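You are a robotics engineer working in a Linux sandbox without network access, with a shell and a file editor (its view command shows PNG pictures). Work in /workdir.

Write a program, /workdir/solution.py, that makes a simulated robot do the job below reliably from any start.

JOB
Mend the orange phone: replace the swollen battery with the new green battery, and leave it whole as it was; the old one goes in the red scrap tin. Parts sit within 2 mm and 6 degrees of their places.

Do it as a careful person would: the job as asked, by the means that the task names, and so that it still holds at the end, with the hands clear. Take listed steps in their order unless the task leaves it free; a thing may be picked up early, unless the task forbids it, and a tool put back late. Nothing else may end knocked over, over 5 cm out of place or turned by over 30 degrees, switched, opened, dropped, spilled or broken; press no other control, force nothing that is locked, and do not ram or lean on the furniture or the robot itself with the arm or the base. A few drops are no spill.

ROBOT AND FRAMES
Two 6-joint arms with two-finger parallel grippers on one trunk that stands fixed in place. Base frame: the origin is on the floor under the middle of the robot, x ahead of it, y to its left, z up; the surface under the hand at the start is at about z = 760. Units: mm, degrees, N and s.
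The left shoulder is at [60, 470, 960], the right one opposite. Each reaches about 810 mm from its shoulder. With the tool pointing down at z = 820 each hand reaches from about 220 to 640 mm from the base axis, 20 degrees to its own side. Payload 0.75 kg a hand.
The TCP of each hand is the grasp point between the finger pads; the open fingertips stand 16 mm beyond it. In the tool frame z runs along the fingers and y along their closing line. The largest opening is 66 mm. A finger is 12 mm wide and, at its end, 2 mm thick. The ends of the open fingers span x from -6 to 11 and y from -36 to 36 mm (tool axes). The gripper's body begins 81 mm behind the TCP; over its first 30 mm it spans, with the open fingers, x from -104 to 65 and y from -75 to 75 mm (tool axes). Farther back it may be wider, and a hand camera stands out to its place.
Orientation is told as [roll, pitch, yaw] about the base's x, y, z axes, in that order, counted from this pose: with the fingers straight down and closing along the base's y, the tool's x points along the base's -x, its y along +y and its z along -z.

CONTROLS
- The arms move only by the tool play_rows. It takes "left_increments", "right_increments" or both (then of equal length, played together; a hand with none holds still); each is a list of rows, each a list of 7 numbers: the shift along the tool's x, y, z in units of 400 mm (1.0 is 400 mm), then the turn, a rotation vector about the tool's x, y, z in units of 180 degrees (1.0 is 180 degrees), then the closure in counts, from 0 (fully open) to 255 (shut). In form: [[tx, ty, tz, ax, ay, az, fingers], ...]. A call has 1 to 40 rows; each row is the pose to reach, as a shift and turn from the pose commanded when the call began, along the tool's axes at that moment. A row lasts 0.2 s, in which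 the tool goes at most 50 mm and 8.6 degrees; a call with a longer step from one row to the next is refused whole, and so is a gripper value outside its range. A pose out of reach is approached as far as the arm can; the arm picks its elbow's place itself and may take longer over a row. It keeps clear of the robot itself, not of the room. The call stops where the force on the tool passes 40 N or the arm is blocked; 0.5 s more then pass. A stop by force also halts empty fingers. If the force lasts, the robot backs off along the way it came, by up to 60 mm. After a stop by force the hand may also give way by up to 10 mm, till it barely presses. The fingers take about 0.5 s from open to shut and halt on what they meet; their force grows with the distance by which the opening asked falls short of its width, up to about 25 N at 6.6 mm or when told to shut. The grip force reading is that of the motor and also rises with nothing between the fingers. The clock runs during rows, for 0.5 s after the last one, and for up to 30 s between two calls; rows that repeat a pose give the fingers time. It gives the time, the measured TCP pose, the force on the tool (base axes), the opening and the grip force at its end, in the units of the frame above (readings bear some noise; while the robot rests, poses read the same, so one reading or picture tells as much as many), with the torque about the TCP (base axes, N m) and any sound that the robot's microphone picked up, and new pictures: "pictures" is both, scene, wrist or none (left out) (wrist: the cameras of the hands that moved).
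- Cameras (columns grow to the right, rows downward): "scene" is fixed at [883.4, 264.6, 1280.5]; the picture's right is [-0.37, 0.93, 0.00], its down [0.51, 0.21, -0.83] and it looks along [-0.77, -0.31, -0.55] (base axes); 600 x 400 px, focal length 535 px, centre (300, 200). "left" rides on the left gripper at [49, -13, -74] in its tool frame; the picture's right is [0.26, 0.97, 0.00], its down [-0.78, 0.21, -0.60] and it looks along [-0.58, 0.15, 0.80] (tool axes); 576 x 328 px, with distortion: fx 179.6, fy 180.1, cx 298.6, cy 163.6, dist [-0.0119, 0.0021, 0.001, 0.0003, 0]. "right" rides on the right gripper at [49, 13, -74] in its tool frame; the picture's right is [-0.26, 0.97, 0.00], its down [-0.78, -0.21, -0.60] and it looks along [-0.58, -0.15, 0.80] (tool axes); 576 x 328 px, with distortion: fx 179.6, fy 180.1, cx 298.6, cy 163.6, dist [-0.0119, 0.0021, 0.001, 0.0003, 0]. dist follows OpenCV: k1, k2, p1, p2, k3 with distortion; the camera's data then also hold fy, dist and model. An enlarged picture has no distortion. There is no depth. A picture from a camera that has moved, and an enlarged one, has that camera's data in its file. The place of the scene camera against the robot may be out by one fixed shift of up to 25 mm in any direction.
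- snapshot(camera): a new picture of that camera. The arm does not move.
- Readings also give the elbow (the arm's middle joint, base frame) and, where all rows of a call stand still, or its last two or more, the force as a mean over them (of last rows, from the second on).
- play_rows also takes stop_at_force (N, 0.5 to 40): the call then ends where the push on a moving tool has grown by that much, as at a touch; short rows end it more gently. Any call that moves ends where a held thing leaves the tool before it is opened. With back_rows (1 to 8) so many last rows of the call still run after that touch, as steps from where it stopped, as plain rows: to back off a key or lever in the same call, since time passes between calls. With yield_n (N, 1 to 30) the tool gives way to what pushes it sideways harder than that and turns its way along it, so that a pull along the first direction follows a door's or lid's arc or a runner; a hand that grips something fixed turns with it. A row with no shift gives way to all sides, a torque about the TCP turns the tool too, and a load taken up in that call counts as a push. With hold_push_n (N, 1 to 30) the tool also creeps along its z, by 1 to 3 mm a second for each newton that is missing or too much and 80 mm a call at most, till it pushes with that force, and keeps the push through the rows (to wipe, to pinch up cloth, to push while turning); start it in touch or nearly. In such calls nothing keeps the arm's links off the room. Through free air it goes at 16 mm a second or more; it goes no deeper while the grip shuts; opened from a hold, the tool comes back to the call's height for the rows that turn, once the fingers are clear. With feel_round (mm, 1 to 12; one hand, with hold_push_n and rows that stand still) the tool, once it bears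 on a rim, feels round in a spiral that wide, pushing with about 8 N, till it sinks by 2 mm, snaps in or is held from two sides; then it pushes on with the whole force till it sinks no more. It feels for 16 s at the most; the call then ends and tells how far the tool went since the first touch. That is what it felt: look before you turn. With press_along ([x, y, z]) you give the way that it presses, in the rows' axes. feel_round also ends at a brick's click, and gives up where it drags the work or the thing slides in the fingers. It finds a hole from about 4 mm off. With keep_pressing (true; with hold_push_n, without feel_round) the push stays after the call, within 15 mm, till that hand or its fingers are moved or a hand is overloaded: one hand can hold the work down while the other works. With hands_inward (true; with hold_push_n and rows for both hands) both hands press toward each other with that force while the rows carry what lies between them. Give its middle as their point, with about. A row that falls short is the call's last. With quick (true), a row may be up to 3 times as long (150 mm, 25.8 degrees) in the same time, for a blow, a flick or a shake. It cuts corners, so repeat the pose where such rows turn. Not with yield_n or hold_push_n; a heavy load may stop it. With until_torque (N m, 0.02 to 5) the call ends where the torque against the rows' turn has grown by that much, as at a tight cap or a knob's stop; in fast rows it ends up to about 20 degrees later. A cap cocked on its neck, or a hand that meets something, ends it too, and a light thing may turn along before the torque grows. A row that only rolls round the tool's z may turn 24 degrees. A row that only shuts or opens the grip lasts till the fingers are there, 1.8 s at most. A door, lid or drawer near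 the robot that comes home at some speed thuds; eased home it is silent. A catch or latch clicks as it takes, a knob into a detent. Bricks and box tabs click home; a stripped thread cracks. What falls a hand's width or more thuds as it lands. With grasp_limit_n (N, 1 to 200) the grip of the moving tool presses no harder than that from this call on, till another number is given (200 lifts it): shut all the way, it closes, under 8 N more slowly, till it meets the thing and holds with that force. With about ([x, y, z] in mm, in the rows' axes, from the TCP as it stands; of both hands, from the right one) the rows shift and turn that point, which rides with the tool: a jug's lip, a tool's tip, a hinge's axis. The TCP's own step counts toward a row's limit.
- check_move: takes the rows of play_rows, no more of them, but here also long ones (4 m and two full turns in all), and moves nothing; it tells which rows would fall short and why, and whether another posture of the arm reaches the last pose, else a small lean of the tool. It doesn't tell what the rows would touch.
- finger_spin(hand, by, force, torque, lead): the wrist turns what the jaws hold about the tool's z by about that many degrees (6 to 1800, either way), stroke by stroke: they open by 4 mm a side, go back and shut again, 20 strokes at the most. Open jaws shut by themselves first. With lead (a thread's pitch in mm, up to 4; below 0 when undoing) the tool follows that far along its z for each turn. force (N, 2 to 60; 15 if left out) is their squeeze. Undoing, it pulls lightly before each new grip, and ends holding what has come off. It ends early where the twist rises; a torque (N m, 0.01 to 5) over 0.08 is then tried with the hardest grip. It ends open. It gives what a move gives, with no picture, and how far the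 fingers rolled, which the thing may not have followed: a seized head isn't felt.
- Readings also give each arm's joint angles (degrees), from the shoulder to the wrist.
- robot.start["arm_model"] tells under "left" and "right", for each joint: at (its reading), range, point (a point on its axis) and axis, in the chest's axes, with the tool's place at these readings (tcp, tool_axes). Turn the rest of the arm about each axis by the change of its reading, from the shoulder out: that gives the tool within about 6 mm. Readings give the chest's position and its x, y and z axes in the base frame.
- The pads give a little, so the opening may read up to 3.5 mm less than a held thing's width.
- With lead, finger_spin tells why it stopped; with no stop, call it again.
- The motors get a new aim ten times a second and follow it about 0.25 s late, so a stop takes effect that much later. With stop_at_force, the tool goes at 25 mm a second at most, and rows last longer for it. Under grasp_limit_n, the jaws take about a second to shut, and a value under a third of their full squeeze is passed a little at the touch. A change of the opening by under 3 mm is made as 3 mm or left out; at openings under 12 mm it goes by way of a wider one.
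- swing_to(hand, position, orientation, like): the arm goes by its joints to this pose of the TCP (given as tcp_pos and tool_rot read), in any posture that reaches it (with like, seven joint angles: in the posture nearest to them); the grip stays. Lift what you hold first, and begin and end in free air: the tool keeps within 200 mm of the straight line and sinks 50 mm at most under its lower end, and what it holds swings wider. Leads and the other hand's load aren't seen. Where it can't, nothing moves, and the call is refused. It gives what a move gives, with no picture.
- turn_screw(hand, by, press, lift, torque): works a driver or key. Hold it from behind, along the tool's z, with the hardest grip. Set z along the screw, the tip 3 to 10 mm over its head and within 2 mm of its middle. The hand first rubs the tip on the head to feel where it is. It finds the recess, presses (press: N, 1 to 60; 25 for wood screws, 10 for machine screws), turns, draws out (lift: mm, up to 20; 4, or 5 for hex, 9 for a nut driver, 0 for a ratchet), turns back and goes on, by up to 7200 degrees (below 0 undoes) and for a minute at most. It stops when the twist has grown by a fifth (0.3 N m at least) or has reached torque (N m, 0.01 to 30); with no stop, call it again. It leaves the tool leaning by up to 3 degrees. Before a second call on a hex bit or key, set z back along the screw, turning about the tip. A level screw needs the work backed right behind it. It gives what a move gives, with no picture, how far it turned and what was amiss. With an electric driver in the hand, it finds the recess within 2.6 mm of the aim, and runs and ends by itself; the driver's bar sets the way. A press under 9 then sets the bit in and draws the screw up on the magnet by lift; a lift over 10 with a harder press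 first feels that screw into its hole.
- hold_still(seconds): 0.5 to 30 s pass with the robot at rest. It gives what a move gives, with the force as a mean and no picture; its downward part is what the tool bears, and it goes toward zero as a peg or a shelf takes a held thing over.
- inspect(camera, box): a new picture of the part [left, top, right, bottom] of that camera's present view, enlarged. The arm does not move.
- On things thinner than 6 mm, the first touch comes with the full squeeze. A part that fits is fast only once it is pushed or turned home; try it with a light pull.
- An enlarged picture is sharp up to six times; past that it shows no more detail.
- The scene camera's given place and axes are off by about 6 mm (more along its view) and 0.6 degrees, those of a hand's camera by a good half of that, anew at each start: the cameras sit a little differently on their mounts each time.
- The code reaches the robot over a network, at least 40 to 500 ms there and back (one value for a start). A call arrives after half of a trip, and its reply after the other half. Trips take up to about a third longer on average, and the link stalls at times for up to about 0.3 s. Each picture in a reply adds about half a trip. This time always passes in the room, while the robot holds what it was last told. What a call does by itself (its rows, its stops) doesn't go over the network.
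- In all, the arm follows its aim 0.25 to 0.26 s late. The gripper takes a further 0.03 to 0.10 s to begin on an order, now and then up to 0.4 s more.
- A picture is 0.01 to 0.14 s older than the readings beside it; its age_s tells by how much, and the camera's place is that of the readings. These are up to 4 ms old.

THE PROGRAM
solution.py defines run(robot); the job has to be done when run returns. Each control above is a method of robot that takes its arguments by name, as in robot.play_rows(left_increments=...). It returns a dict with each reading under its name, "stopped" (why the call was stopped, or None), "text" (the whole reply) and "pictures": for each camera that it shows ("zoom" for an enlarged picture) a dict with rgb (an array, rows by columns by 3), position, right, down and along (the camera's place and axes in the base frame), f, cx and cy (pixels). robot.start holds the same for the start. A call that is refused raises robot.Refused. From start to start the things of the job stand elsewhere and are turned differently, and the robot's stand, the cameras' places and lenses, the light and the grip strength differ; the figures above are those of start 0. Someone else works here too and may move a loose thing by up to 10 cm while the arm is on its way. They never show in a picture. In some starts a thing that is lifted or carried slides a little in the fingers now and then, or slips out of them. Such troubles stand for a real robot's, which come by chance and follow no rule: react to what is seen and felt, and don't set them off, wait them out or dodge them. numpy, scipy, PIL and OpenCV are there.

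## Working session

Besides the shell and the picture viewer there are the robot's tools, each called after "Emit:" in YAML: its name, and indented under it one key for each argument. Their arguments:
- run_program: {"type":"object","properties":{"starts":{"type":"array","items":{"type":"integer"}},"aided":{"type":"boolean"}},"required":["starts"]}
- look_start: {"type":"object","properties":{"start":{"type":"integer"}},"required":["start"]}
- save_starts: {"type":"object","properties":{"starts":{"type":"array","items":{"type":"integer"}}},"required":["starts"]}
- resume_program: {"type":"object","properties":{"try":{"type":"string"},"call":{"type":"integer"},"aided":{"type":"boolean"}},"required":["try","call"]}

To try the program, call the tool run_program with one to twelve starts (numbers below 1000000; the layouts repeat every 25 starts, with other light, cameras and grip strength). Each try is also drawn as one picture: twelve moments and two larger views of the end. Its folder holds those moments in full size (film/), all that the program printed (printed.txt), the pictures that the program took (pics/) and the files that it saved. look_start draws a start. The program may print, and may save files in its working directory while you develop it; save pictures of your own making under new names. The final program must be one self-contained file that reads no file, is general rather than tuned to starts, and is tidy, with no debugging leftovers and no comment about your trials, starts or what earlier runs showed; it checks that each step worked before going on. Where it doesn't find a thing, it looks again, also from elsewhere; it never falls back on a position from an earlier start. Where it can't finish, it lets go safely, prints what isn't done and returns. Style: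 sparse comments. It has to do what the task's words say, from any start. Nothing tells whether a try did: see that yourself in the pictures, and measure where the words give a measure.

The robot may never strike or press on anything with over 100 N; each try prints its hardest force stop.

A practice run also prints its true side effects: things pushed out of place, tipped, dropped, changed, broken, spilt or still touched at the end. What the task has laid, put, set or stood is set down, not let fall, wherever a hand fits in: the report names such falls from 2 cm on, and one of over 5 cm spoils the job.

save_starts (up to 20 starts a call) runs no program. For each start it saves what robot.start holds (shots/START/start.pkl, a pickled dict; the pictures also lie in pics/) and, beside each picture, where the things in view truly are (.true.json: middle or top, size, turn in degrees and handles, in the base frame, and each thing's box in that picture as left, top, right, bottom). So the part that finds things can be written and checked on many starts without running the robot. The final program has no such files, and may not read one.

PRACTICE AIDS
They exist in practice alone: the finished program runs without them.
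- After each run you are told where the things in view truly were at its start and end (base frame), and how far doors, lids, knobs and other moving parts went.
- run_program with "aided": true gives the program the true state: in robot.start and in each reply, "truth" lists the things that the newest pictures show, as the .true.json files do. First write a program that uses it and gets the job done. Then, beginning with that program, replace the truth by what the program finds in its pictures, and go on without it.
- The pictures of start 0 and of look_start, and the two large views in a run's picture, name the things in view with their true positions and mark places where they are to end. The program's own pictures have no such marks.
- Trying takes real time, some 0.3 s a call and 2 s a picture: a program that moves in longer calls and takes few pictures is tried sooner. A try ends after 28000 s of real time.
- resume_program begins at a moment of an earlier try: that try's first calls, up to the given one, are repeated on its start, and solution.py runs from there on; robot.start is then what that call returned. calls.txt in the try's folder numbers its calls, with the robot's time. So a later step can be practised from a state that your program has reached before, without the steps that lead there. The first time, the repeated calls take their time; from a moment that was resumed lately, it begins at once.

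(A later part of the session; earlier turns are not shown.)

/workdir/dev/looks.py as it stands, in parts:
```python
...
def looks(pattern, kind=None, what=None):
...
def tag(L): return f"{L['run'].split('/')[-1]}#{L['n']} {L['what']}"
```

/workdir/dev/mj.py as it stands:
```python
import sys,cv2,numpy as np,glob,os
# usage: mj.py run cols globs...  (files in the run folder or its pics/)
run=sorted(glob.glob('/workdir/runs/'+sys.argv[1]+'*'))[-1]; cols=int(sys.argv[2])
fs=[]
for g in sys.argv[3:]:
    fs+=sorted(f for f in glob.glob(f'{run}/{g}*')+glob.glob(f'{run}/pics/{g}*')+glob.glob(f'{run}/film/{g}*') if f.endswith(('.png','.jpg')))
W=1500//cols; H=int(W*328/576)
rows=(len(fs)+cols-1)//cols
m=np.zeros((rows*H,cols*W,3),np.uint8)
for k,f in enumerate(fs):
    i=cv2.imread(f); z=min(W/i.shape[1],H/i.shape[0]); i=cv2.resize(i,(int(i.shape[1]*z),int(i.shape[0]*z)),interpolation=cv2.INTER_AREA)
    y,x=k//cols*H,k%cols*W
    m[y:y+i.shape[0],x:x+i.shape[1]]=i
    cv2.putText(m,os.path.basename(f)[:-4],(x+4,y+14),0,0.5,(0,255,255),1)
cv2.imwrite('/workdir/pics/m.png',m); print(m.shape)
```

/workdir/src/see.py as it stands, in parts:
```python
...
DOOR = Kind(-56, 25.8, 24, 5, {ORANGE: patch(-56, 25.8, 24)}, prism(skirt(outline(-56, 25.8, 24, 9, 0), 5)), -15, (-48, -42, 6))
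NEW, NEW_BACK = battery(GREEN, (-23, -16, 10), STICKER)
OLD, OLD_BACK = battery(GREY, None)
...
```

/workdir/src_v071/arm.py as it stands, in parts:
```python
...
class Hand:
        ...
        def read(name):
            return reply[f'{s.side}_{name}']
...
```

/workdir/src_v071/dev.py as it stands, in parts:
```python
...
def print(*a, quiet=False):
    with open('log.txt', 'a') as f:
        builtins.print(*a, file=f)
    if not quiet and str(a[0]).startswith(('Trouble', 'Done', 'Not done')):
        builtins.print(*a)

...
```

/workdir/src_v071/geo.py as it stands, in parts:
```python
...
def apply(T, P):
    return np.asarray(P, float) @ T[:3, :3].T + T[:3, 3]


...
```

```bash
cd /workdir && n=$(grep -n "DROPPED" runs/073_start152/log.txt | tail -1 | cut -d: -f1); sed -n "$n,\$p" runs/073_start152/log.txt | grep -v "at call" | cut -c1-220 | head -70
```

```text
DROPPED new battery
Trouble: injected drop of the new battery
   truth: phone [436, 61, 767] y262 t0 | new [432, 122, 770] y255 t16 | door [365, 155, 762] y262 t0 | old [389, 320, 767] y185 t0
   #285 scene new MOVED to [426.6 108.6 758.6 0.1 -0.1 70.3] from [ 433. 99.6 760. 0. 0. -102.3] 0
   fetch new battery left [ 0. 0. 2.5 0. 10. 0. ] 2.91
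   #287 left wide new at [ 430.8 115.7 767. 0. -0.1 -107.1] tip [ 7.5 -2.4 41.2 0.1 10. 177.7] [[0.99, 0.78]]
   #288 left zoom new at [ 432. 118.4 767. 1.8 -15.8 -105.6] tip [ 21.1 -1.8 37. 2.9 -5.4 176.1] 1.0
   #291 left wide new at [ 433.6 119.5 765.6 0.1 -0.4 -102.4] tip [ 1.9 -0.9 50.6 1.8 -5.3 -2.7] [[1.06, 0.65]]
   #292 left zoom new at [ 432.7 118.8 767.7 1.4 -16. -106. ] tip [14.1 0.9 46.4 0.8 10.3 0.7] 1.0
Trouble: the new battery lies elsewhere
   truth: phone [436, 61, 767] y262 t0 | new [432, 122, 770] y255 t16 | door [365, 155, 762] y262 t0 | old [389, 320, 767] y185 t0
   #294 scene new MOVED to [429.1 111.7 763.7 -0.1 -0.4 70.2] from [ 432.7 118.8 767.7 1.4 -16. -106. ] 0
   fetch new battery left [-14. 0. 2.5 0. -10. 0. ] 2.07
   #296 left wide new at [ 430.7 108.6 769.5 0.1 -0.5 -105.2] tip [ 9. -2.4 47. -0. -10.6 175.6] [[0.93, 0.58]]
   #297 left zoom new at [ 433. 115.6 767.7 2.2 -16.3 -106.3] tip [ 29.1 -0.8 42.5 3.3 -26.3 175.3] 1.0
   #300 left wide new at [431.3 123.9 766.1 -0.4 0.3 77.7] tip [ 6.3 -4.1 47.1 2.3 -26.4 175.9] [[1.06, 0.62]]
   #301 left zoom new at [432.1 126.8 763.7 -1.4 15.4 74.9] tip [ -9.5 -4.5 48.7 1. -11.2 179. ] 0.65
   #304 left wide new at [ 431.5 114.6 764.8 -0.1 -0.2 -104.8] tip [ 2.2 -3.5 53.4 -1.8 5.4 -180. ] [[1.03, 0.67]]
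   #305 left zoom new at [ 432.2 117.2 767.9 2. -15.9 -105.9] tip [ 18.4 -1.6 47.3 0.1 -10.4 -179.2] 1.0
Trouble: the new battery does not stay put
   truth: phone [436, 61, 767] y262 t0 | new [432, 122, 770] y255 t16 | door [365, 155, 762] y262 t0 | old [389, 320, 767] y185 t0
   #307 scene new MOVED to [429.5 112.4 764.2 0.1 -0.1 70.5] from [ 432.2 117.2 767.9 2. -15.9 -105.9] 0
   fetch new battery left [ 0. 0. 2.5 -0. -10. -90. ] 2.39
   #309 left wide new at [433.3 115.8 766.3 0.1 -0.4 -99.7] tip [ 1.7 -2.8 51.1 0.3 -10.1 80.6] [[1.05, 0.66], [1.05, 0.58]]
   #310 left zoom new at [ 430.6 116.5 769.3 0.8 -16.2 -106.2] tip [15. 0.7 45.8 16.3 -8.2 84.4] 0.99
   #313 left wide new at [ 436.6 120.5 768.5 -0.3 -0.5 -107.7] tip [ 4.4 -4.4 50. 15.9 -8.2 -90.6] [[1.09, 0.56]]
   #314 left zoom new at [ 433.1 120.4 765.4 3. -15.1 -105.2] tip [ 16.5 1.8 50.6 1.2 -12. -90.8] 1.0
Trouble: the new battery lies elsewhere
   truth: phone [436, 61, 767] y262 t0 | new [432, 122, 770] y255 t16 | door [365, 155, 762] y262 t0 | old [389, 320, 767] y185 t0
   #317 scene new MOVED to [428.7 111.4 762.9 0.1 -0.2 70.1] from [ 433.1 120.4 765.4 3. -15.1 -105.2] 0
   fetch new battery left [ 12. 0. 3.3 0. -20. 0. ] 2.74
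   #319 left wide new at [ 430.3 111.1 765.7 0.1 -0.4 -110.5] tip [ -12.7 -2.5 48.9 0.2 -20.4 -179.3] [[0.93, 0.49]]
   #320 left zoom new at [ 432.8 115. 767.8 2.2 -16.4 -106.6] tip [ 4.8 -1.2 47.4 3.9 -36.2 174.8] 1.0
   #323 left wide new at [429.5 126.8 765.2 -0.1 0.2 78.7] tip [-21.9 -3.9 56.8 2.9 -36.4 173.9] [[0.97, 0.65]]
   #324 left zoom new NOT FOUND 0.54
Trouble: the new battery is not where it was
   truth: phone [436, 61, 767] y262 t0 | new [432, 122, 770] y255 t16 | door [365, 155, 762] y262 t0 | old [389, 320, 767] y185 t0
   #326 scene new MOVED to [429.4 112.2 764.5 -0. -0.3 69.9] from [ 432.8 115. 767.8 2.2 -16.4 -106.6] 0
   fetch new battery left [-14. 0. 3.3 0. -20. 0. ] 2.79
   #328 left wide new at [ 432. 114.6 763.6 0.1 -0.5 -110.1] tip [ 14.7 -4.2 51.8 0.6 -20.8 179.8] [[0.9, 0.58], [0.74, 0.53]]
   #329 left zoom new at [ 433.3 114.8 767.4 2.4 -16.4 -106.7] tip [ 27.5 -4.7 42.3 4.6 -36.5 174.1] 0.99
   #332 left wide new at [429.4 125.7 764.2 -0.2 0.3 78.1] tip [ 4.3 -7.3 49.4 2.9 -36.6 174.6] [[1.07, 0.58]]
   #333 left zoom new at [430.3 128.4 761.3 -0.9 14.9 75.3] tip [-11.5 -7.4 51. 1.5 -21.9 178. ] 0.63
   #336 left wide new at [ 432.5 114.5 764. -0. -0. -105. ] tip [ 0. -7.4 51.5 -0.9 -4.9 -179.2] [[1.0, 0.73]]
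   #337 left zoom new at [ 432.6 115.9 767.9 2. -16.2 -106.2] tip [ 14.8 -5.5 45.6 0.7 -21.1 -178.6] 1.0
Trouble: the new battery does not stay put
   truth: phone [436, 61, 767] y262 t0 | new [432, 122, 770] y255 t16 | door [365, 155, 762] y262 t0 | old [389, 320, 767] y185 t0
   #339 scene new MOVED to [429.9 113.3 765.1 -0. 0. 70.3] from [ 432.6 115.9 767.9 2. -16.2 -106.2] 0
   fetch new battery left [ 0. 0. 3.3 0. -20. 0. ] 3.04
   #341 left wide new at [ 430.7 110.7 765.6 0. -0.4 -109.8] tip [ -3.9 -0.6 52.8 -0.3 -20.3 -179.5] [[0.9, 0.52]]
   #342 left zoom new at [ 433. 114.9 767.6 2.2 -16.4 -106.6] tip [ 14.6 0.5 48.6 3.4 -36.2 175.3] 1.0
   #345 left wide new at [429.8 126.1 764.9 -0.2 0.2 78.5] tip [-10.2 -5.8 53.1 2.5 -36.5 174.2] [[1.04, 0.58]]
   #346 left zoom new at [430.7 128.5 762. -0.9 15. 75.3] tip [-26.3 -6.6 50.9 1.1 -21.8 177.9] 0.63
   #349 left wide new at [ 431.9 114. 765. -0.1 -0. -105.3] tip [ -15.1 -4.7 48.1 -1.1 -4.8 -178.7] [[1.04, 0.71]]
   #350 left zoom new at [ 432.3 116.2 768. 2. -16.1 -106.2] tip [ 0.2 -3.1 47. 0.5 -20.9 -178.4] 1.0
Trouble: the new battery does not stay put
   truth: phone [436, 61, 767] y262 t0 | new [432, 122, 770] y255 t16 | door [365, 155, 762] y262 t0 | old [389, 320, 767] y185 t0
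   #352 scene new MOVED to [429.4 112.5 764.1 -0.2 -0. 70.5] from [ 432.3 116.2 768. 2. -16.1 -106.2] 0
   fetch new battery left [ 0. 0. 3.3 0. -20. -90. ] 3.13
   #354 left wide new at [ 432.1 113.2 765.9 -0.1 -0.2 -102.8] tip [ -1.7 -2.5 53.4 0.2 -20.5 83.4] [[1.04, 0.56], [1.05, 0.47]]
   #355 left zoom new at [ 428.1 114. 770.5 0.8 -16.8 -106.7] tip [ 12.1 2.3 47.3 17.6 -17.9 81.5] 0.99
   #358 left wide new at [ 436.1 120.2 765.9 -0.5 -0.2 -106.6] tip [ 7.9 -5.6 54.2 17.5 -17.3 -95.4] [[1.08, 0.54]]
   #359 left zoom new at [ 433. 120.2 763.2 2.9 -14.5 -105.2] tip [ 20.8 0.4 53.5 2.6 -21.8 -92.1] 1.0
Trouble: the new battery lies elsewhere
   truth: phone [436, 61, 767] y262 t0 | new [432, 122, 770] y255 t16 | door [365, 155, 762] y262 t0 | old [389, 320, 767] y185 t0
   #362 scene new MOVED to [427.4 109.6 760.5 0.1 -0.4 70.2] from [ 433. 120.2 763.2 2.9 -14.5 -105.2] 0
   fetch new battery left [ 12. 0. 2.5 0. -10. 0. ] 3.44
   #364 left wide new at [ 432.7 114.6 763. 0. -0.2 -105.3] tip [ -6.8 -1.9 48.9 -0.2 -10. 175.7] [[1.02, 0.67]]
   #365 left zoom new at [ 432.7 115.6 767.9 2.1 -16.3 -106.4] tip [ 6.7 -0.2 43.9 3.1 -26. 175.5] 1.0
   #368 left wide new at [431.8 123.4 765.3 -0.2 0.2 78.6] tip [-17.9 -1. 55.8 2.3 -26.2 175. ] [[1.01, 0.56]]
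```

```bash
cd /workdir && for r in 160 161; do n=$(grep -n "DROPPED" runs/073_start$r/log.txt | tail -1 | cut -d: -f1); sed -n "$n,\$p" runs/073_start$r/log.txt | grep -v "at call" | cut -c1-200 | head -34; echo; done
```

```text
DROPPED swollen battery
Trouble: injected drop of the swollen battery
   truth: phone [347, 31, 767] y-66 t0 | new [393, -68, 779] y20 t0 | door [417, 71, 762] y-83 t0 | old [392, 139, 775] y251 t28
   #184 left wide old at [358.8 38. 769.7 -0.5 -0.4 -62.6] tip [-78.9 81.5 55. 0.1 10.6 -25.7] [[0.73, 0.73], [0.73, 0.62], [0.68, 0.63]]
   #185 left zoom old at [355.8 31.4 761.5 -0.7 0.1 -61.9] tip [-82.9 87.9 62.9 0.5 10.2 -26.3] 0.69
   #187 left wide old at [344.6 31.1 772.1 -0. 0.2 -62.7] tip [ 5.5 8.5 51.3 -0. 9.9 0.7] [[0.78, 0.8]]
   #188 left zoom old at [336.3 27.4 770.1 -1.4 10.9 -63.1] tip [-4. 16.3 53.9 1.1 -0.8 1.1] 0.62
   scrapped 177.73 10.1
   fetch swollen battery left [0. 0. 1.6 0. 0. 0. ] 0.2
   #191 left wide old at [343.1 31.7 771.1 -0.1 -0.2 -62.5] tip [-0.5 -7.4 43.1 -1.1 11.4 -0.7] [[0.93, 0.79]]
   #192 left zoom old at [334.5 27.7 769.4 -2.6 9.8 -63.3] tip [-7.8 0.1 44.2 1.4 1.4 0.2] 0.7
   left settled 0 [-0.4 0.7 0.7] [ 0.3 0.1 -0. ] F [ 0.4 -1.3 0.1]
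   SIDE swollen battery back
   #194 left zoom old NOT FOUND 0.08
Trouble: the swollen battery is not where it was
   truth: phone [298, -5, 767] y-65 t0 | new [393, -68, 779] y20 t0 | door [417, 71, 762] y-83 t0 | old [392, 139, 775] y251 t28
   #197 scene phone MOVED to [292.6 1. 769.4 -0.3 -2.2 -64.3] from [348. 32.6 760. 0.2 -0.4 -68.8] 0
   #197 scene old MOVED to [285.2 11.1 769.6 -0. -0.2 25.5] from [334.5 27.7 769.4 -2.6 9.8 -63.3] 0
   #199 left wide old at [295.3 -4.1 775.7 0. 0. -61.8] tip [-17.9 -2.4 55.7 0.1 9.8 87.4] [[0.8, 0.62], [0.8, 0.43]]
   SIDE swollen battery front
   #200 left zoom old at [289. -11.9 774.2 1.1 10.4 -61. ] tip [-31.7 8.2 52.2 -10.5 10.2 85. ] 0.71
   #202 left wide old at [292.9 -4. 773.3 -0.1 0.2 -63. ] tip [ 6.2 -6. 62.5 0.4 9.7 1.9] [[0.84, 0.8]]
   #203 left zoom old at [284.2 -7.8 771.7 -1.4 12.2 -63.2] tip [-6.7 1.8 64.2 1.4 -2.2 2. ] 0.72
   scrapped 231.32 11.74
   fetch swollen battery left [ 0. 0. 2.5 0. -10. 0. ] 1.0
   #206 left wide old at [293.8 -3. 772.6 -0.1 -0.3 -61.9] tip [ 0.1 -11.4 44.8 -1.2 2.7 -1.2] [[0.8, 0.71]]
   #207 left zoom old at [285.3 -7. 771.8 -1.2 8.4 -62. ] tip [-6.4 -3. 45.1 0.1 -5.9 -1.3] 0.77
   left settled 0 [0.8 0.6 2.1] [0.4 0.1 0.1] F [ 1.1 -2. -0.1]
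   #209 left zoom old at [287.1 -7. 767.9 -1.1 6.3 -61.6] tip [-0.3 -1. 17.1 -0. -7.6 -0.2] 0.76
   left settled 4 [-0.2 0.3 0.3] [ 0. 0. -0.1] F [-2.6 3.7 0.6]
   #214 left zoom old at [288.3 -6.5 766.6 -1.2 5. -61.3] tip [-0.4 -1.1 4. 0.1 -8.7 -0.3] 0.76
   left settled 3 [-0.4 0.4 -0.5] [-0.1 -0. 0.1] F [ 2.3 -3.5 -1.3]
   #218 left zoom old at [289.1 -6.2 766.3 -1. 4.8 -61.2] tip [-0.5 -0.4 2.3 -0.2 -9.9 -0. ] 0.79
Trouble: the fingers missed the swollen battery

DROPPED swollen battery
Trouble: injected drop of the swollen battery
   truth: phone [353, 17, 767] y-90 t0 | new [438, -92, 779] y-12 t0 | door [440, 46, 762] y249 t0 | old [381, 116, 792] y3 t89
   #226 scene phone MOVED to [355.4 13.2 765.3 -0.4 -0.1 -89.8] from [327.4 21.8 759.8 -0. 0.6 -82.1] 0
   #228 left wide old NOT FOUND []
Trouble: the swollen battery is not where it was
   truth: phone [353, 17, 767] y-90 t0 | new [438, -92, 779] y-12 t0 | door [440, 46, 762] y249 t0 | old [382, 119, 791] y3 t90
   #230 scene old MOVED to [ 350.3 25.9 760.5 -0. -0.3 -179.2] from [382.8 122.1 760. 0. 0. -91.1] 0
   #232 left wide old at [351.5 22.8 760.8 -0.1 -0. 177.2] tip [ 0. -4.8 61. -0.4 10.2 3.8] [[0.57, 0.62], [0.67, 0.45]]
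   #233 left zoom old NOT FOUND 0.45
Trouble: the swollen battery is not where it was
   truth: phone [353, 17, 767] y-90 t0 | new [438, -92, 779] y-12 t0 | door [440, 46, 762] y249 t0 | old [382, 119, 791] y3 t90
   hunt swollen battery 280.0 70.0 [[0.58, 0.62]]
   #240 left wide old NOT FOUND []
Trouble: the swollen battery is not where it was
   truth: phone [353, 17, 767] y-90 t0 | new [438, -92, 779] y-12 t0 | door [440, 46, 762] y249 t0 | old [382, 119, 791] y3 t90
   #242 scene old MOVED to [ 349.6 26.7 759.2 0. -0.5 -179.5] from [ 422.4 134.1 758.4 0.3 0.5 -122.2] 0
   #244 left wide old at [351.7 27.7 761.1 -0.1 0. 177.4] tip [ 0.6 -0.1 60.1 -0.1 10.3 3.2] [[0.57, 0.6]]
   #245 left zoom old NOT FOUND 0.38
Trouble: the swollen battery is not where it was
   truth: phone [353, 17, 767] y-90 t0 | new [438, -92, 779] y-12 t0 | door [440, 46, 762] y249 t0 | old [382, 119, 791] y3 t90
   hunt swollen battery 280.0 70.0 [[0.59, 0.61]]
   #252 left wide old NOT FOUND []
Trouble: the swollen battery is not where it was
   truth: phone [353, 17, 767] y-90 t0 | new [438, -92, 779] y-12 t0 | door [440, 46, 762] y249 t0 | old [382, 119, 791] y3 t90
   #254 scene old MOVED to [ 349.9 26.4 759.7 -0. -0.2 -179.4] from [ 421.7 133.2 759.6 0.5 0.2 -122.7] 0
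   #256 left wide old at [227.1 82.7 760.6 -0.1 0. 171.4] tip [-131.7 37.5 62.4 -0.2 10.2 9.5] [[0.68, 0.65], [0.58, 0.62]]
   SIDE swollen battery back
   #257 left zoom old NOT FOUND 0.61
Trouble: the swollen battery is not where it was
   truth: phone [353, 17, 767] y-90 t0 | new [438, -92, 779] y-12 t0 | door [440, 46, 762] y249 t0 | old [382, 119, 791] y3 t90
   hunt swollen battery 280.0 70.0 [[0.58, 0.62]]
   #264 left wide old NOT FOUND []
Trouble: the swollen battery is not where it was
```

```bash
cd /workdir && python3 dev/mj.py 073_start160 2 fit184 fit185 197_scene fit188 && cp pics/m.png pics/m1.png && python3 dev/mj.py 073_start161 2 fit228 230_scene && python3 -c "
import cv2,numpy as np
cv2.imwrite('pics/m.png',np.vstack([cv2.imread('pics/m1.png'),cv2.imread('pics/m.png')]))"
```

```text
(854, 1500, 3)
(427, 1500, 3)
```

View /workdir/pics/m.png

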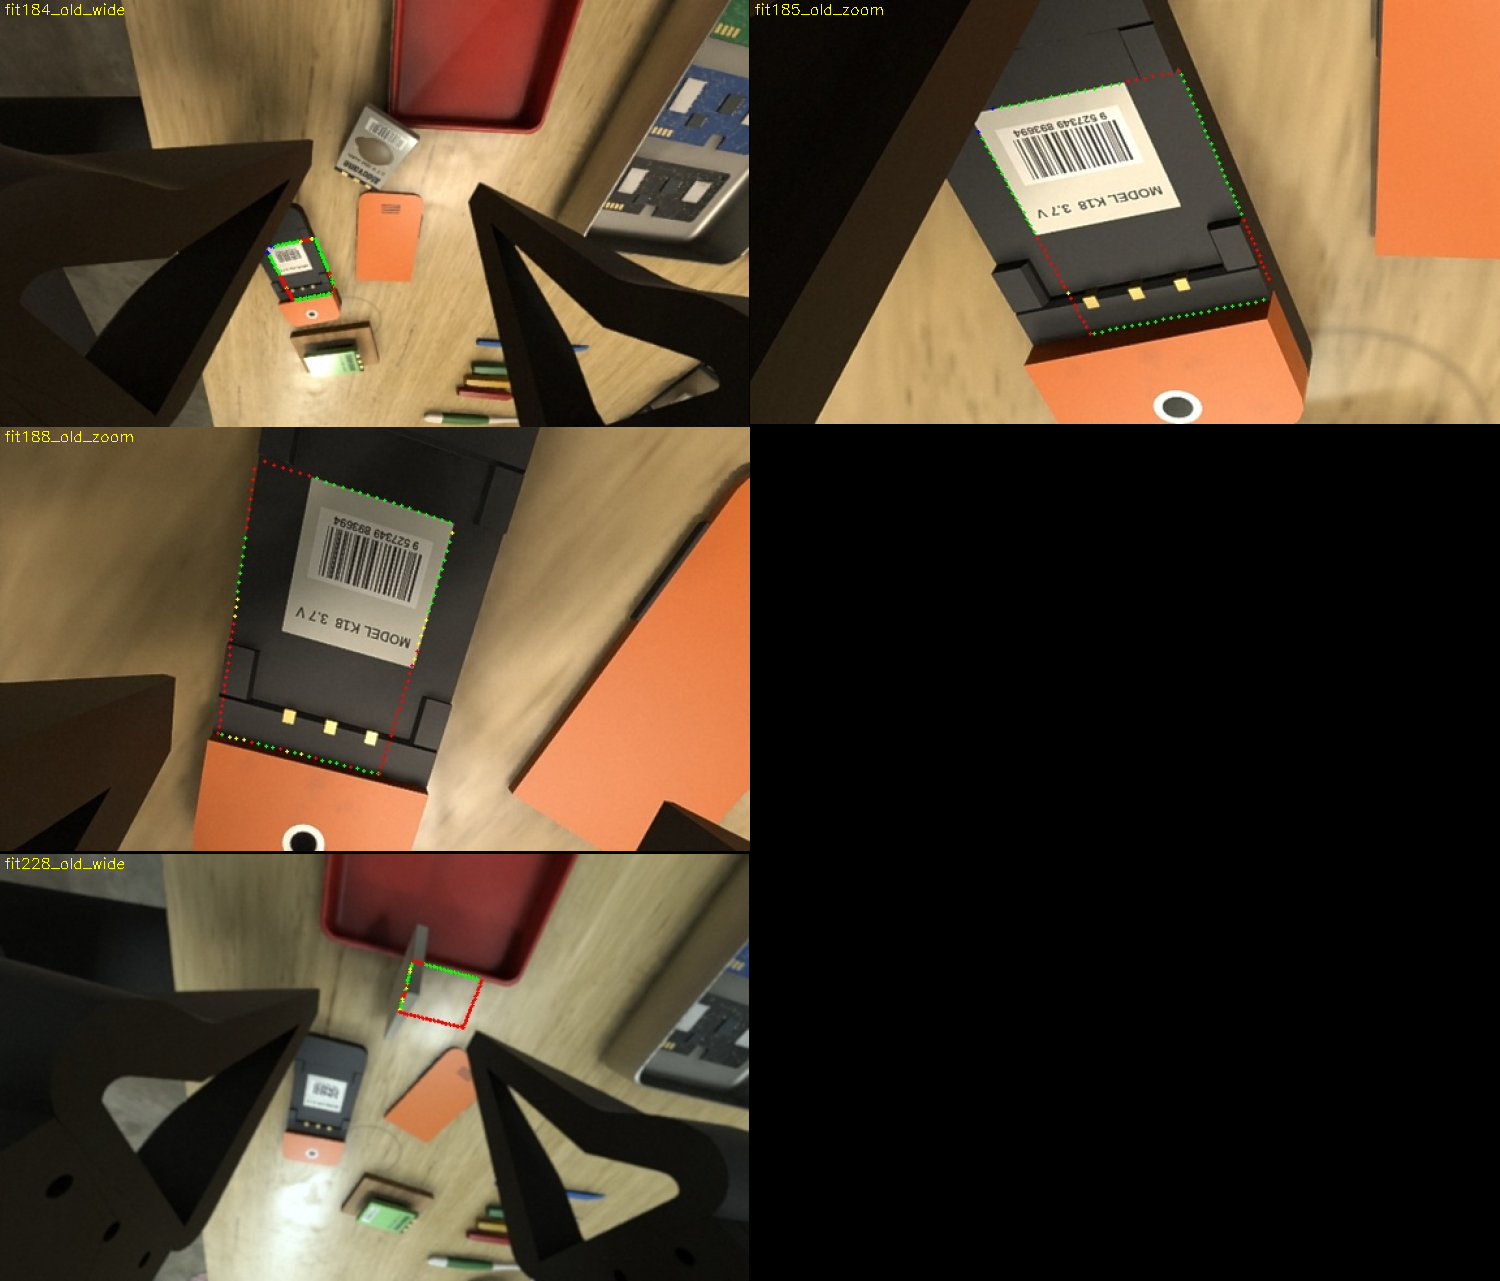

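```bash
cd /workdir && ls dev; grep -l looks.pkl dev/*; cat $(grep -l looks.pkl dev/* | head -1); ls runs/*/looks.pkl | wc -l
```

```text
arm.py
base.py
brief.sh
e1.py
e2.py
e3.py
e4.py
ends.sh
hand.py
harness.py
kin.py
lib.py
load.py
looks.py
mj.py
mont.py
names.py
probe.py
shut.pkl
slides.py
sub.py
t1.py
t2.py
vis.py
dev/looks.py
exec(open('/workdir/dev/lib.py').read())
def looks(pattern, kind=None, what=None):
    out = []
    for run in sorted(sum((glob.glob(f'/workdir/runs/{p}*') for p in pattern.split()), [])):
        if not os.path.exists(run + '/looks.pkl'): continue
        f = open(run + '/looks.pkl', 'rb')
        while True:
            try: L = pickle.load(f)
            except EOFError: break
            if (kind is None or L['kind'] in kind.split()) and (what is None or L['what'] in what.split()):
                L['run'] = run; out.append(L)
    return out
def picture(L):
    calls = [int(l.split()[0]) for l in open(L['run'] + '/calls.txt') if l.split()[-1] in ('inspect', 'snapshot')]
    fs = [f for f in sorted(glob.glob(f"{L['run']}/pics/*.png"), key=lambda f: int(f.split('/')[-1].split('_')[0])) if '/000_' not in f]
    if L['n'] not in calls or len(fs) != len(calls): return None
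    fs = fs[calls.index(L['n']):]
    d = loadpic(fs[0][:-4])
    d = {**d.get('camera', {}), **d}
    pic = Picture(d); pic.place = L["place"]
    pic.hidden = cv2.imdecode(L['hidden'], 0).astype(np.float32)
    return pic
def tag(L): return f"{L['run'].split('/')[-1]}#{L['n']} {L['what']}"
109
```

```bash
cd /workdir && cat dev/lib.py; cat > dev/t3.py <<'E'
exec(open('/workdir/dev/looks.py').read())
KEY = dict(OLD='old', OLD_BACK='old', NEW='new', NEW_BACK='new', DOOR='door')
Ls = [L for L in looks('0', 'OLD OLD_BACK NEW NEW_BACK DOOR', 'wide') if KEY[L['kind']] in L['truth']]
print(len(Ls))
sel = []
last = None
for L in Ls:
    t = L['truth'][KEY[L['kind']]]
    lean = min(t['tilt'], 180 - t['tilt'])
    if lean > 7:
        sel.append(L)
        e = None if L['T'] is None else np.round((apply(L['T'], (-15 * (L['kind'] == 'DOOR'), 0, 2.6)) - t['centre']))
        k = (L['run'], tuple(t['centre']))
        if k != last: print(tag(L), L['kind'], t['centre'], t['tilt'], e, L['share'])
        last = k
print(len(sel))
E
python3 dev/t3.py
```

```text
import pickle, json, glob, sys, os
G = {'__name__': 'lib'}
for f in os.environ.get('SRC', 'geo see').split():
    exec(compile(open(f'/workdir/src/{f}.py').read(), f'/workdir/src/{f}.py', 'exec'), globals())
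np.set_printoptions(suppress=True, precision=1, linewidth=200)
NAMES = {'orange phone': 'phone', 'orange battery door': 'door', 'swollen battery': 'old', 'new green battery': 'new', 'red scrap tin': 'tin', 'battery rest': 'rest'}
def start(s):
    return pickle.load(open(f'/workdir/shots/{s}/start.pkl', 'rb'))
def truths(s):
    T = json.load(open(f'/workdir/shots/{s}/pics/000_scene.true.json'))
    T = T if isinstance(T, list) else T.get('truth', T.get('things'))
    return {NAMES[t['name']]: pose(*t['centre'][:2], t['foot_top_z'][0], yaw=t['yaw'] + 90) for t in T if t['name'] in NAMES and 'centre' in t}
def sheet(ims, cols, name='m'):
    H = max(i.shape[0] for i in ims); W = max(i.shape[1] for i in ims)
    m = np.zeros((-(-len(ims) // cols) * H, cols * W, 3), np.uint8)
    for k, i in enumerate(ims):
        m[k // cols * H:, k % cols * W:][:i.shape[0], :i.shape[1]] = i if i.ndim == 3 else i[..., None]
    cv2.imwrite(f'/workdir/pics/{name}.png', m[..., ::-1])
def loadpic(path):
    p = json.load(open(path + '.json')); p['rgb'] = cv2.imread(path + '.png')[..., ::-1].copy()
    return p
1411
037_start7#491 wide DOOR [296.0, 49.0, 772.0] 9 None []
042_start10#144 wide OLD [453.0, 216.0, 776.0] 21 [ 1. -5. -6.] [[0.9, 0.84], [0.76, 0.57]]
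045_start104#257 wide DOOR [369.0, 91.0, 767.0] 11 [-3. -5. -5.] [[0.88, 0.89], [0.79, 0.89]]
045_start104#272 wide DOOR [380.0, 86.0, 767.0] 11 [ 2. -4. -0.] [[0.91, 0.97]]
045_start104#287 wide DOOR [383.0, 81.0, 767.0] 11 [6. 0. 0.] [[0.78, 0.97]]
045_start104#304 wide DOOR [388.0, 79.0, 767.0] 11 [-7. -6. -6.] [[0.86, 0.86]]
045_start104#319 wide DOOR [390.0, 76.0, 767.0] 11 [ 2. -3. -2.] [[0.92, 0.92]]
045_start104#339 wide DOOR [390.0, 78.0, 767.0] 11 [-5. -6. -8.] [[0.87, 0.86]]
045_start104#354 wide DOOR [393.0, 73.0, 767.0] 11 [-2. -5. -8.] [[0.93, 0.82]]
045_start104#370 wide DOOR [392.0, 72.0, 767.0] 11 [-4. -5. -9.] [[0.92, 0.85]]
046_start110#192 wide NEW [404.0, 16.0, 765.0] 10 [-3. -1. -7.] [[1.03, 0.89], [1.01, 0.89], [0.75, 0.52]]
046_start111#89 wide DOOR [374.0, 5.0, 767.0] 11 [ 4. -3. -7.] [[0.96, 0.83]]
046_start111#229 wide NEW [406.0, -58.0, 771.0] 17 [-2. -7. -6.] [[1.08, 0.85], [0.75, 0.45], [0.72, 0.47]]
046_start111#262 wide NEW [391.0, -36.0, 767.0] 10 [ 4. -2. -7.] [[1.09, 0.69]]
046_start111#331 wide DOOR [364.0, -110.0, 771.0] 10 [ 7. -5.  0.] [[0.7, 0.55]]
046_start113#179 wide DOOR [355.0, -1.0, 772.0] 8 [-1.  7. -2.] [[0.85, 1.0]]
046_start113#219 wide DOOR [371.0, -44.0, 771.0] 21 [-4.  5. -5.] [[0.85, 0.62], [0.84, 0.61]]
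046_start113#244 wide DOOR [376.0, -38.0, 770.0] 18 None []
046_start113#280 wide DOOR [379.0, -30.0, 769.0] 18 [11. -1.  6.] [[0.74, 0.78]]
046_start113#308 wide DOOR [384.0, -24.0, 769.0] 18 [10. -0.  3.] [[0.79, 0.71]]
046_start114#93 wide DOOR [398.0, 63.0, 772.0] 20 [ 0.  1. -5.] [[0.78, 0.74]]
046_start114#210 wide NEW [377.0, -21.0, 772.0] 18 [ 4.  1. -8.] [[1.0, 0.48], [0.81, 0.46]]
046_start114#230 wide NEW [365.0, -21.0, 770.0] 27 None []
046_start114#390 wide DOOR [408.0, 74.0, 770.0] 17 [-0.  2. -2.] [[0.86, 0.79]]
046_start114#416 wide DOOR [412.0, 73.0, 769.0] 17 [-0.  5. -3.] [[0.7, 0.63]]
046_start114#454 wide DOOR [416.0, 73.0, 768.0] 15 [ 0.  4. -3.] [[0.77, 0.57]]
046_start116#345 wide DOOR [435.0, 46.0, 769.0] 14 [ 1. -1. -1.] [[0.83, 0.88]]
046_start116#374 wide DOOR [454.0, 40.0, 769.0] 14 [ 1. -2.  2.] [[0.86, 0.87]]
046_start116#398 wide DOOR [456.0, 38.0, 767.0] 12 [-1. -2.  4.] [[0.77, 0.85], [0.64, 0.82]]
048_start112#161 wide DOOR [421.0, 67.0, 770.0] 10 [5. 3. 2.] [[0.86, 0.9]]
051_start113#123 wide DOOR [363.0, 8.0, 770.0] 15 [ 3.  1. -2.] [[0.95, 0.92]]
051_start113#145 wide DOOR [376.0, 15.0, 768.0] 15 [-0.  1. -1.] [[0.98, 0.89]]
051_start113#234 wide OLD [384.0, 72.0, 765.0] 9 [-2.  3. -8.] [[0.51, 0.97]]
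051_start113#295 wide NEW [399.0, -80.0, 767.0] 10 [ 2.  5. -4.] [[1.03, 0.91], [0.8, 0.45]]
051_start114#98 wide DOOR [408.0, 53.0, 769.0] 17 [-0.  2.  0.] [[0.89, 0.8]]
051_start114#138 wide DOOR [419.0, 57.0, 767.0] 12 [0. 3. 1.] [[0.96, 0.93]]
051_start114#409 wide DOOR [399.0, 61.0, 769.0] 15 [-0.  3. -1.] [[0.85, 0.88]]
051_start118#386 wide DOOR [439.0, 94.0, 774.0] 16 [-3. -1. -8.] [[0.73, 0.49]]
054_start135#435 wide OLD [436.0, 183.0, 775.0] 25 [  1.   5. -15.] [[0.63, 0.71], [0.67, 0.65]]
055_start131#430 wide OLD [503.0, 259.0, 785.0] 19 [-2. -1. -9.] [[0.8, 0.91], [0.63, 0.62], [0.58, 0.62]]
055_start131#645 wide OLD [553.0, 235.0, 784.0] 18 [-2. -1. -8.] [[0.76, 0.88], [0.62, 0.61], [0.58, 0.62]]
057_start113#158 wide OLD [385.0, 118.0, 767.0] 11 [-4.  1. -9.] [[0.69, 0.88]]
057_start119#162 wide OLD [409.0, 167.0, 778.0] 25 [ -2.   0. -15.] [[0.85, 0.75], [0.87, 0.72]]
057_start119#231 wide NEW [429.0, -17.0, 767.0] 14 [ 2.  0. -7.] [[1.11, 0.79]]
057_start138#213 wide NEW [401.0, -50.0, 768.0] 18 [ 2.  8. -1.] [[1.06, 0.62], [1.02, 0.61]]
057_start138#252 wide NEW [368.0, -7.0, 768.0] 17 [  1.   0. -11.] [[1.04, 0.75]]
057_start138#366 wide DOOR [355.0, 7.0, 770.0] 15 [ 0.  2. -5.] [[0.86, 0.89]]
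057_start139#108 wide DOOR [388.0, 52.0, 769.0] 14 [ 0.  1. -1.] [[0.82, 0.91]]
057_start139#132 wide DOOR [402.0, 57.0, 767.0] 11 [0. 2. 2.] [[0.93, 0.93]]
057_start139#243 wide OLD [423.0, 136.0, 774.0] 23 [ 0.  4. -1.] [[1.05, 0.84]]
057_start139#511 wide DOOR [402.0, 71.0, 768.0] 12 [-0.  2. -0.] [[0.94, 0.96]]
057_start139#541 wide DOOR [377.0, 58.0, 770.0] 18 [-0.  2. -4.] [[0.88, 0.88]]
057_start140#144 wide DOOR [394.0, 96.0, 770.0] 12 [ 4. -0. -3.] [[0.97, 0.93]]
057_start140#248 wide OLD [405.0, 234.0, 775.0] 24 [ -7.   0. -11.] [[1.02, 0.79], [0.64, 0.58]]
057_start140#312 wide NEW [339.0, 39.0, 769.0] 16 [ -3.   0. -15.] [[1.03, 0.85], [0.91, 0.83]]
057_start140#341 wide NEW [370.0, 50.0, 767.0] 11 [ -0.  -2. -10.] [[1.04, 0.69]]
057_start140#368 wide NEW [359.0, 51.0, 767.0] 8 [-1.  3. -3.] [[0.87, 0.53]]
057_start141#231 wide OLD [507.0, 175.0, 778.0] 22 [  5.  -8. -17.] [[0.8, 0.73], [0.59, 0.73]]
057_start141#486 wide DOOR [503.0, 115.0, 775.0] 18 [-2.  3. -4.] [[0.84, 0.6]]
057_start141#515 wide DOOR [458.0, 89.0, 769.0] 15 [-0. -1. -2.] [[0.92, 0.92]]
068_start146#249 wide NEW [382.0, 9.0, 773.0] 164 [ -5.  -9. -19.] [[1.23, 0.57]]
069_start147#272 wide OLD [482.0, -285.0, 774.0] 156 [  2.  -2. -17.] [[1.12, 0.79]]
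069_start153#177 wide OLD [498.0, 238.0, 772.0] 162 [  3.   1. -12.] [[1.19, 0.79]]
072_start149#211 wide OLD [352.0, 304.0, 776.0] 158 [  7.  -3. -16.] [[1.19, 0.79], [0.75, 0.65]]
072_start151#217 wide OLD [499.0, 261.0, 772.0] 162 [  2.   1. -11.] [[1.08, 0.79]]
072_start151#321 wide NEW [396.0, -212.0, 781.0] 146 [ -3.   1. -23.] [[1.21, 0.57]]
073_start152#95 wide DOOR [404.0, 119.0, 767.0] 11 [-0. -2. -2.] [[0.97, 0.79]]
073_start152#237 wide NEW [342.0, 72.0, 771.0] 22 [ 1. -3. -2.] [[0.93, 0.64]]
073_start152#287 wide NEW [432.0, 122.0, 770.0] 16 [-1. -6. -0.] [[0.99, 0.78]]
073_start154#123 wide DOOR [391.0, 64.0, 770.0] 17 [ 2. -4. -4.] [[0.84, 0.8]]
073_start154#329 wide NEW [400.0, 9.0, 772.0] 19 [-4. -8. -5.] [[0.92, 0.6]]
073_start154#378 wide NEW [350.0, -34.0, 767.0] 10 [-5. -6. -5.] [[0.98, 0.82]]
073_start155#362 wide DOOR [359.0, 63.0, 776.0] 17 [ -7.   3. -11.] [[0.78, 0.55]]
073_start155#385 wide DOOR [366.0, 58.0, 775.0] 17 [-2. -6. -8.] [[0.74, 0.58], [0.75, 0.55]]
073_start156#103 wide DOOR [385.0, 57.0, 768.0] 15 [ 2. -2. -5.] [[0.89, 0.8], [0.82, 0.46]]
073_start156#142 wide DOOR [397.0, 57.0, 767.0] 11 [-1. -3. -1.] [[0.99, 0.93]]
073_start156#260 wide NEW [388.0, 37.0, 768.0] 20 [ -2.  -3. -11.] [[1.04, 0.66]]
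073_start156#441 wide DOOR [375.0, 59.0, 770.0] 17 [ 5.  1. -5.] [[0.84, 0.75]]
073_start156#484 wide DOOR [385.0, 76.0, 769.0] 12 [ 2. -2.  1.] [[0.98, 0.94]]
073_start157#99 wide DOOR [386.0, 50.0, 769.0] 15 [-1.  0.  0.] [[0.92, 0.88]]
073_start157#245 wide NEW [396.0, 18.0, 767.0] 17 [ 2. -0. -7.] [[1.08, 0.76]]
073_start157#287 wide NEW [394.0, 28.0, 767.0] 15 [ 2.  1. -6.] [[1.1, 0.83]]
073_start159#95 wide DOOR [429.0, 113.0, 772.0] 8 [ 2. -3. -2.] [[0.89, 0.9]]
073_start159#119 wide DOOR [406.0, 124.0, 769.0] 14 [-0. -3. -5.] [[0.96, 0.88]]
073_start159#235 wide NEW [402.0, 63.0, 767.0] 14 [-2. -4. -7.] [[1.09, 0.88], [1.06, 0.89]]
073_start160#96 wide DOOR [387.0, 62.0, 767.0] 10 [4. 0. 1.] [[0.91, 0.95]]
073_start160#114 wide DOOR [391.0, 62.0, 767.0] 10 [ 4. -1.  3.] [[0.91, 0.89], [0.9, 0.89]]
073_start160#184 wide OLD [392.0, 139.0, 775.0] 28 [ -33. -101.   -3.] [[0.73, 0.73], [0.73, 0.62], [0.68, 0.63]]
073_start161#98 wide DOOR [368.0, 43.0, 768.0] 15 [-3. -2. -1.] [[0.92, 0.93]]
073_start161#228 wide OLD [382.0, 119.0, 791.0] 90 None []
175
```

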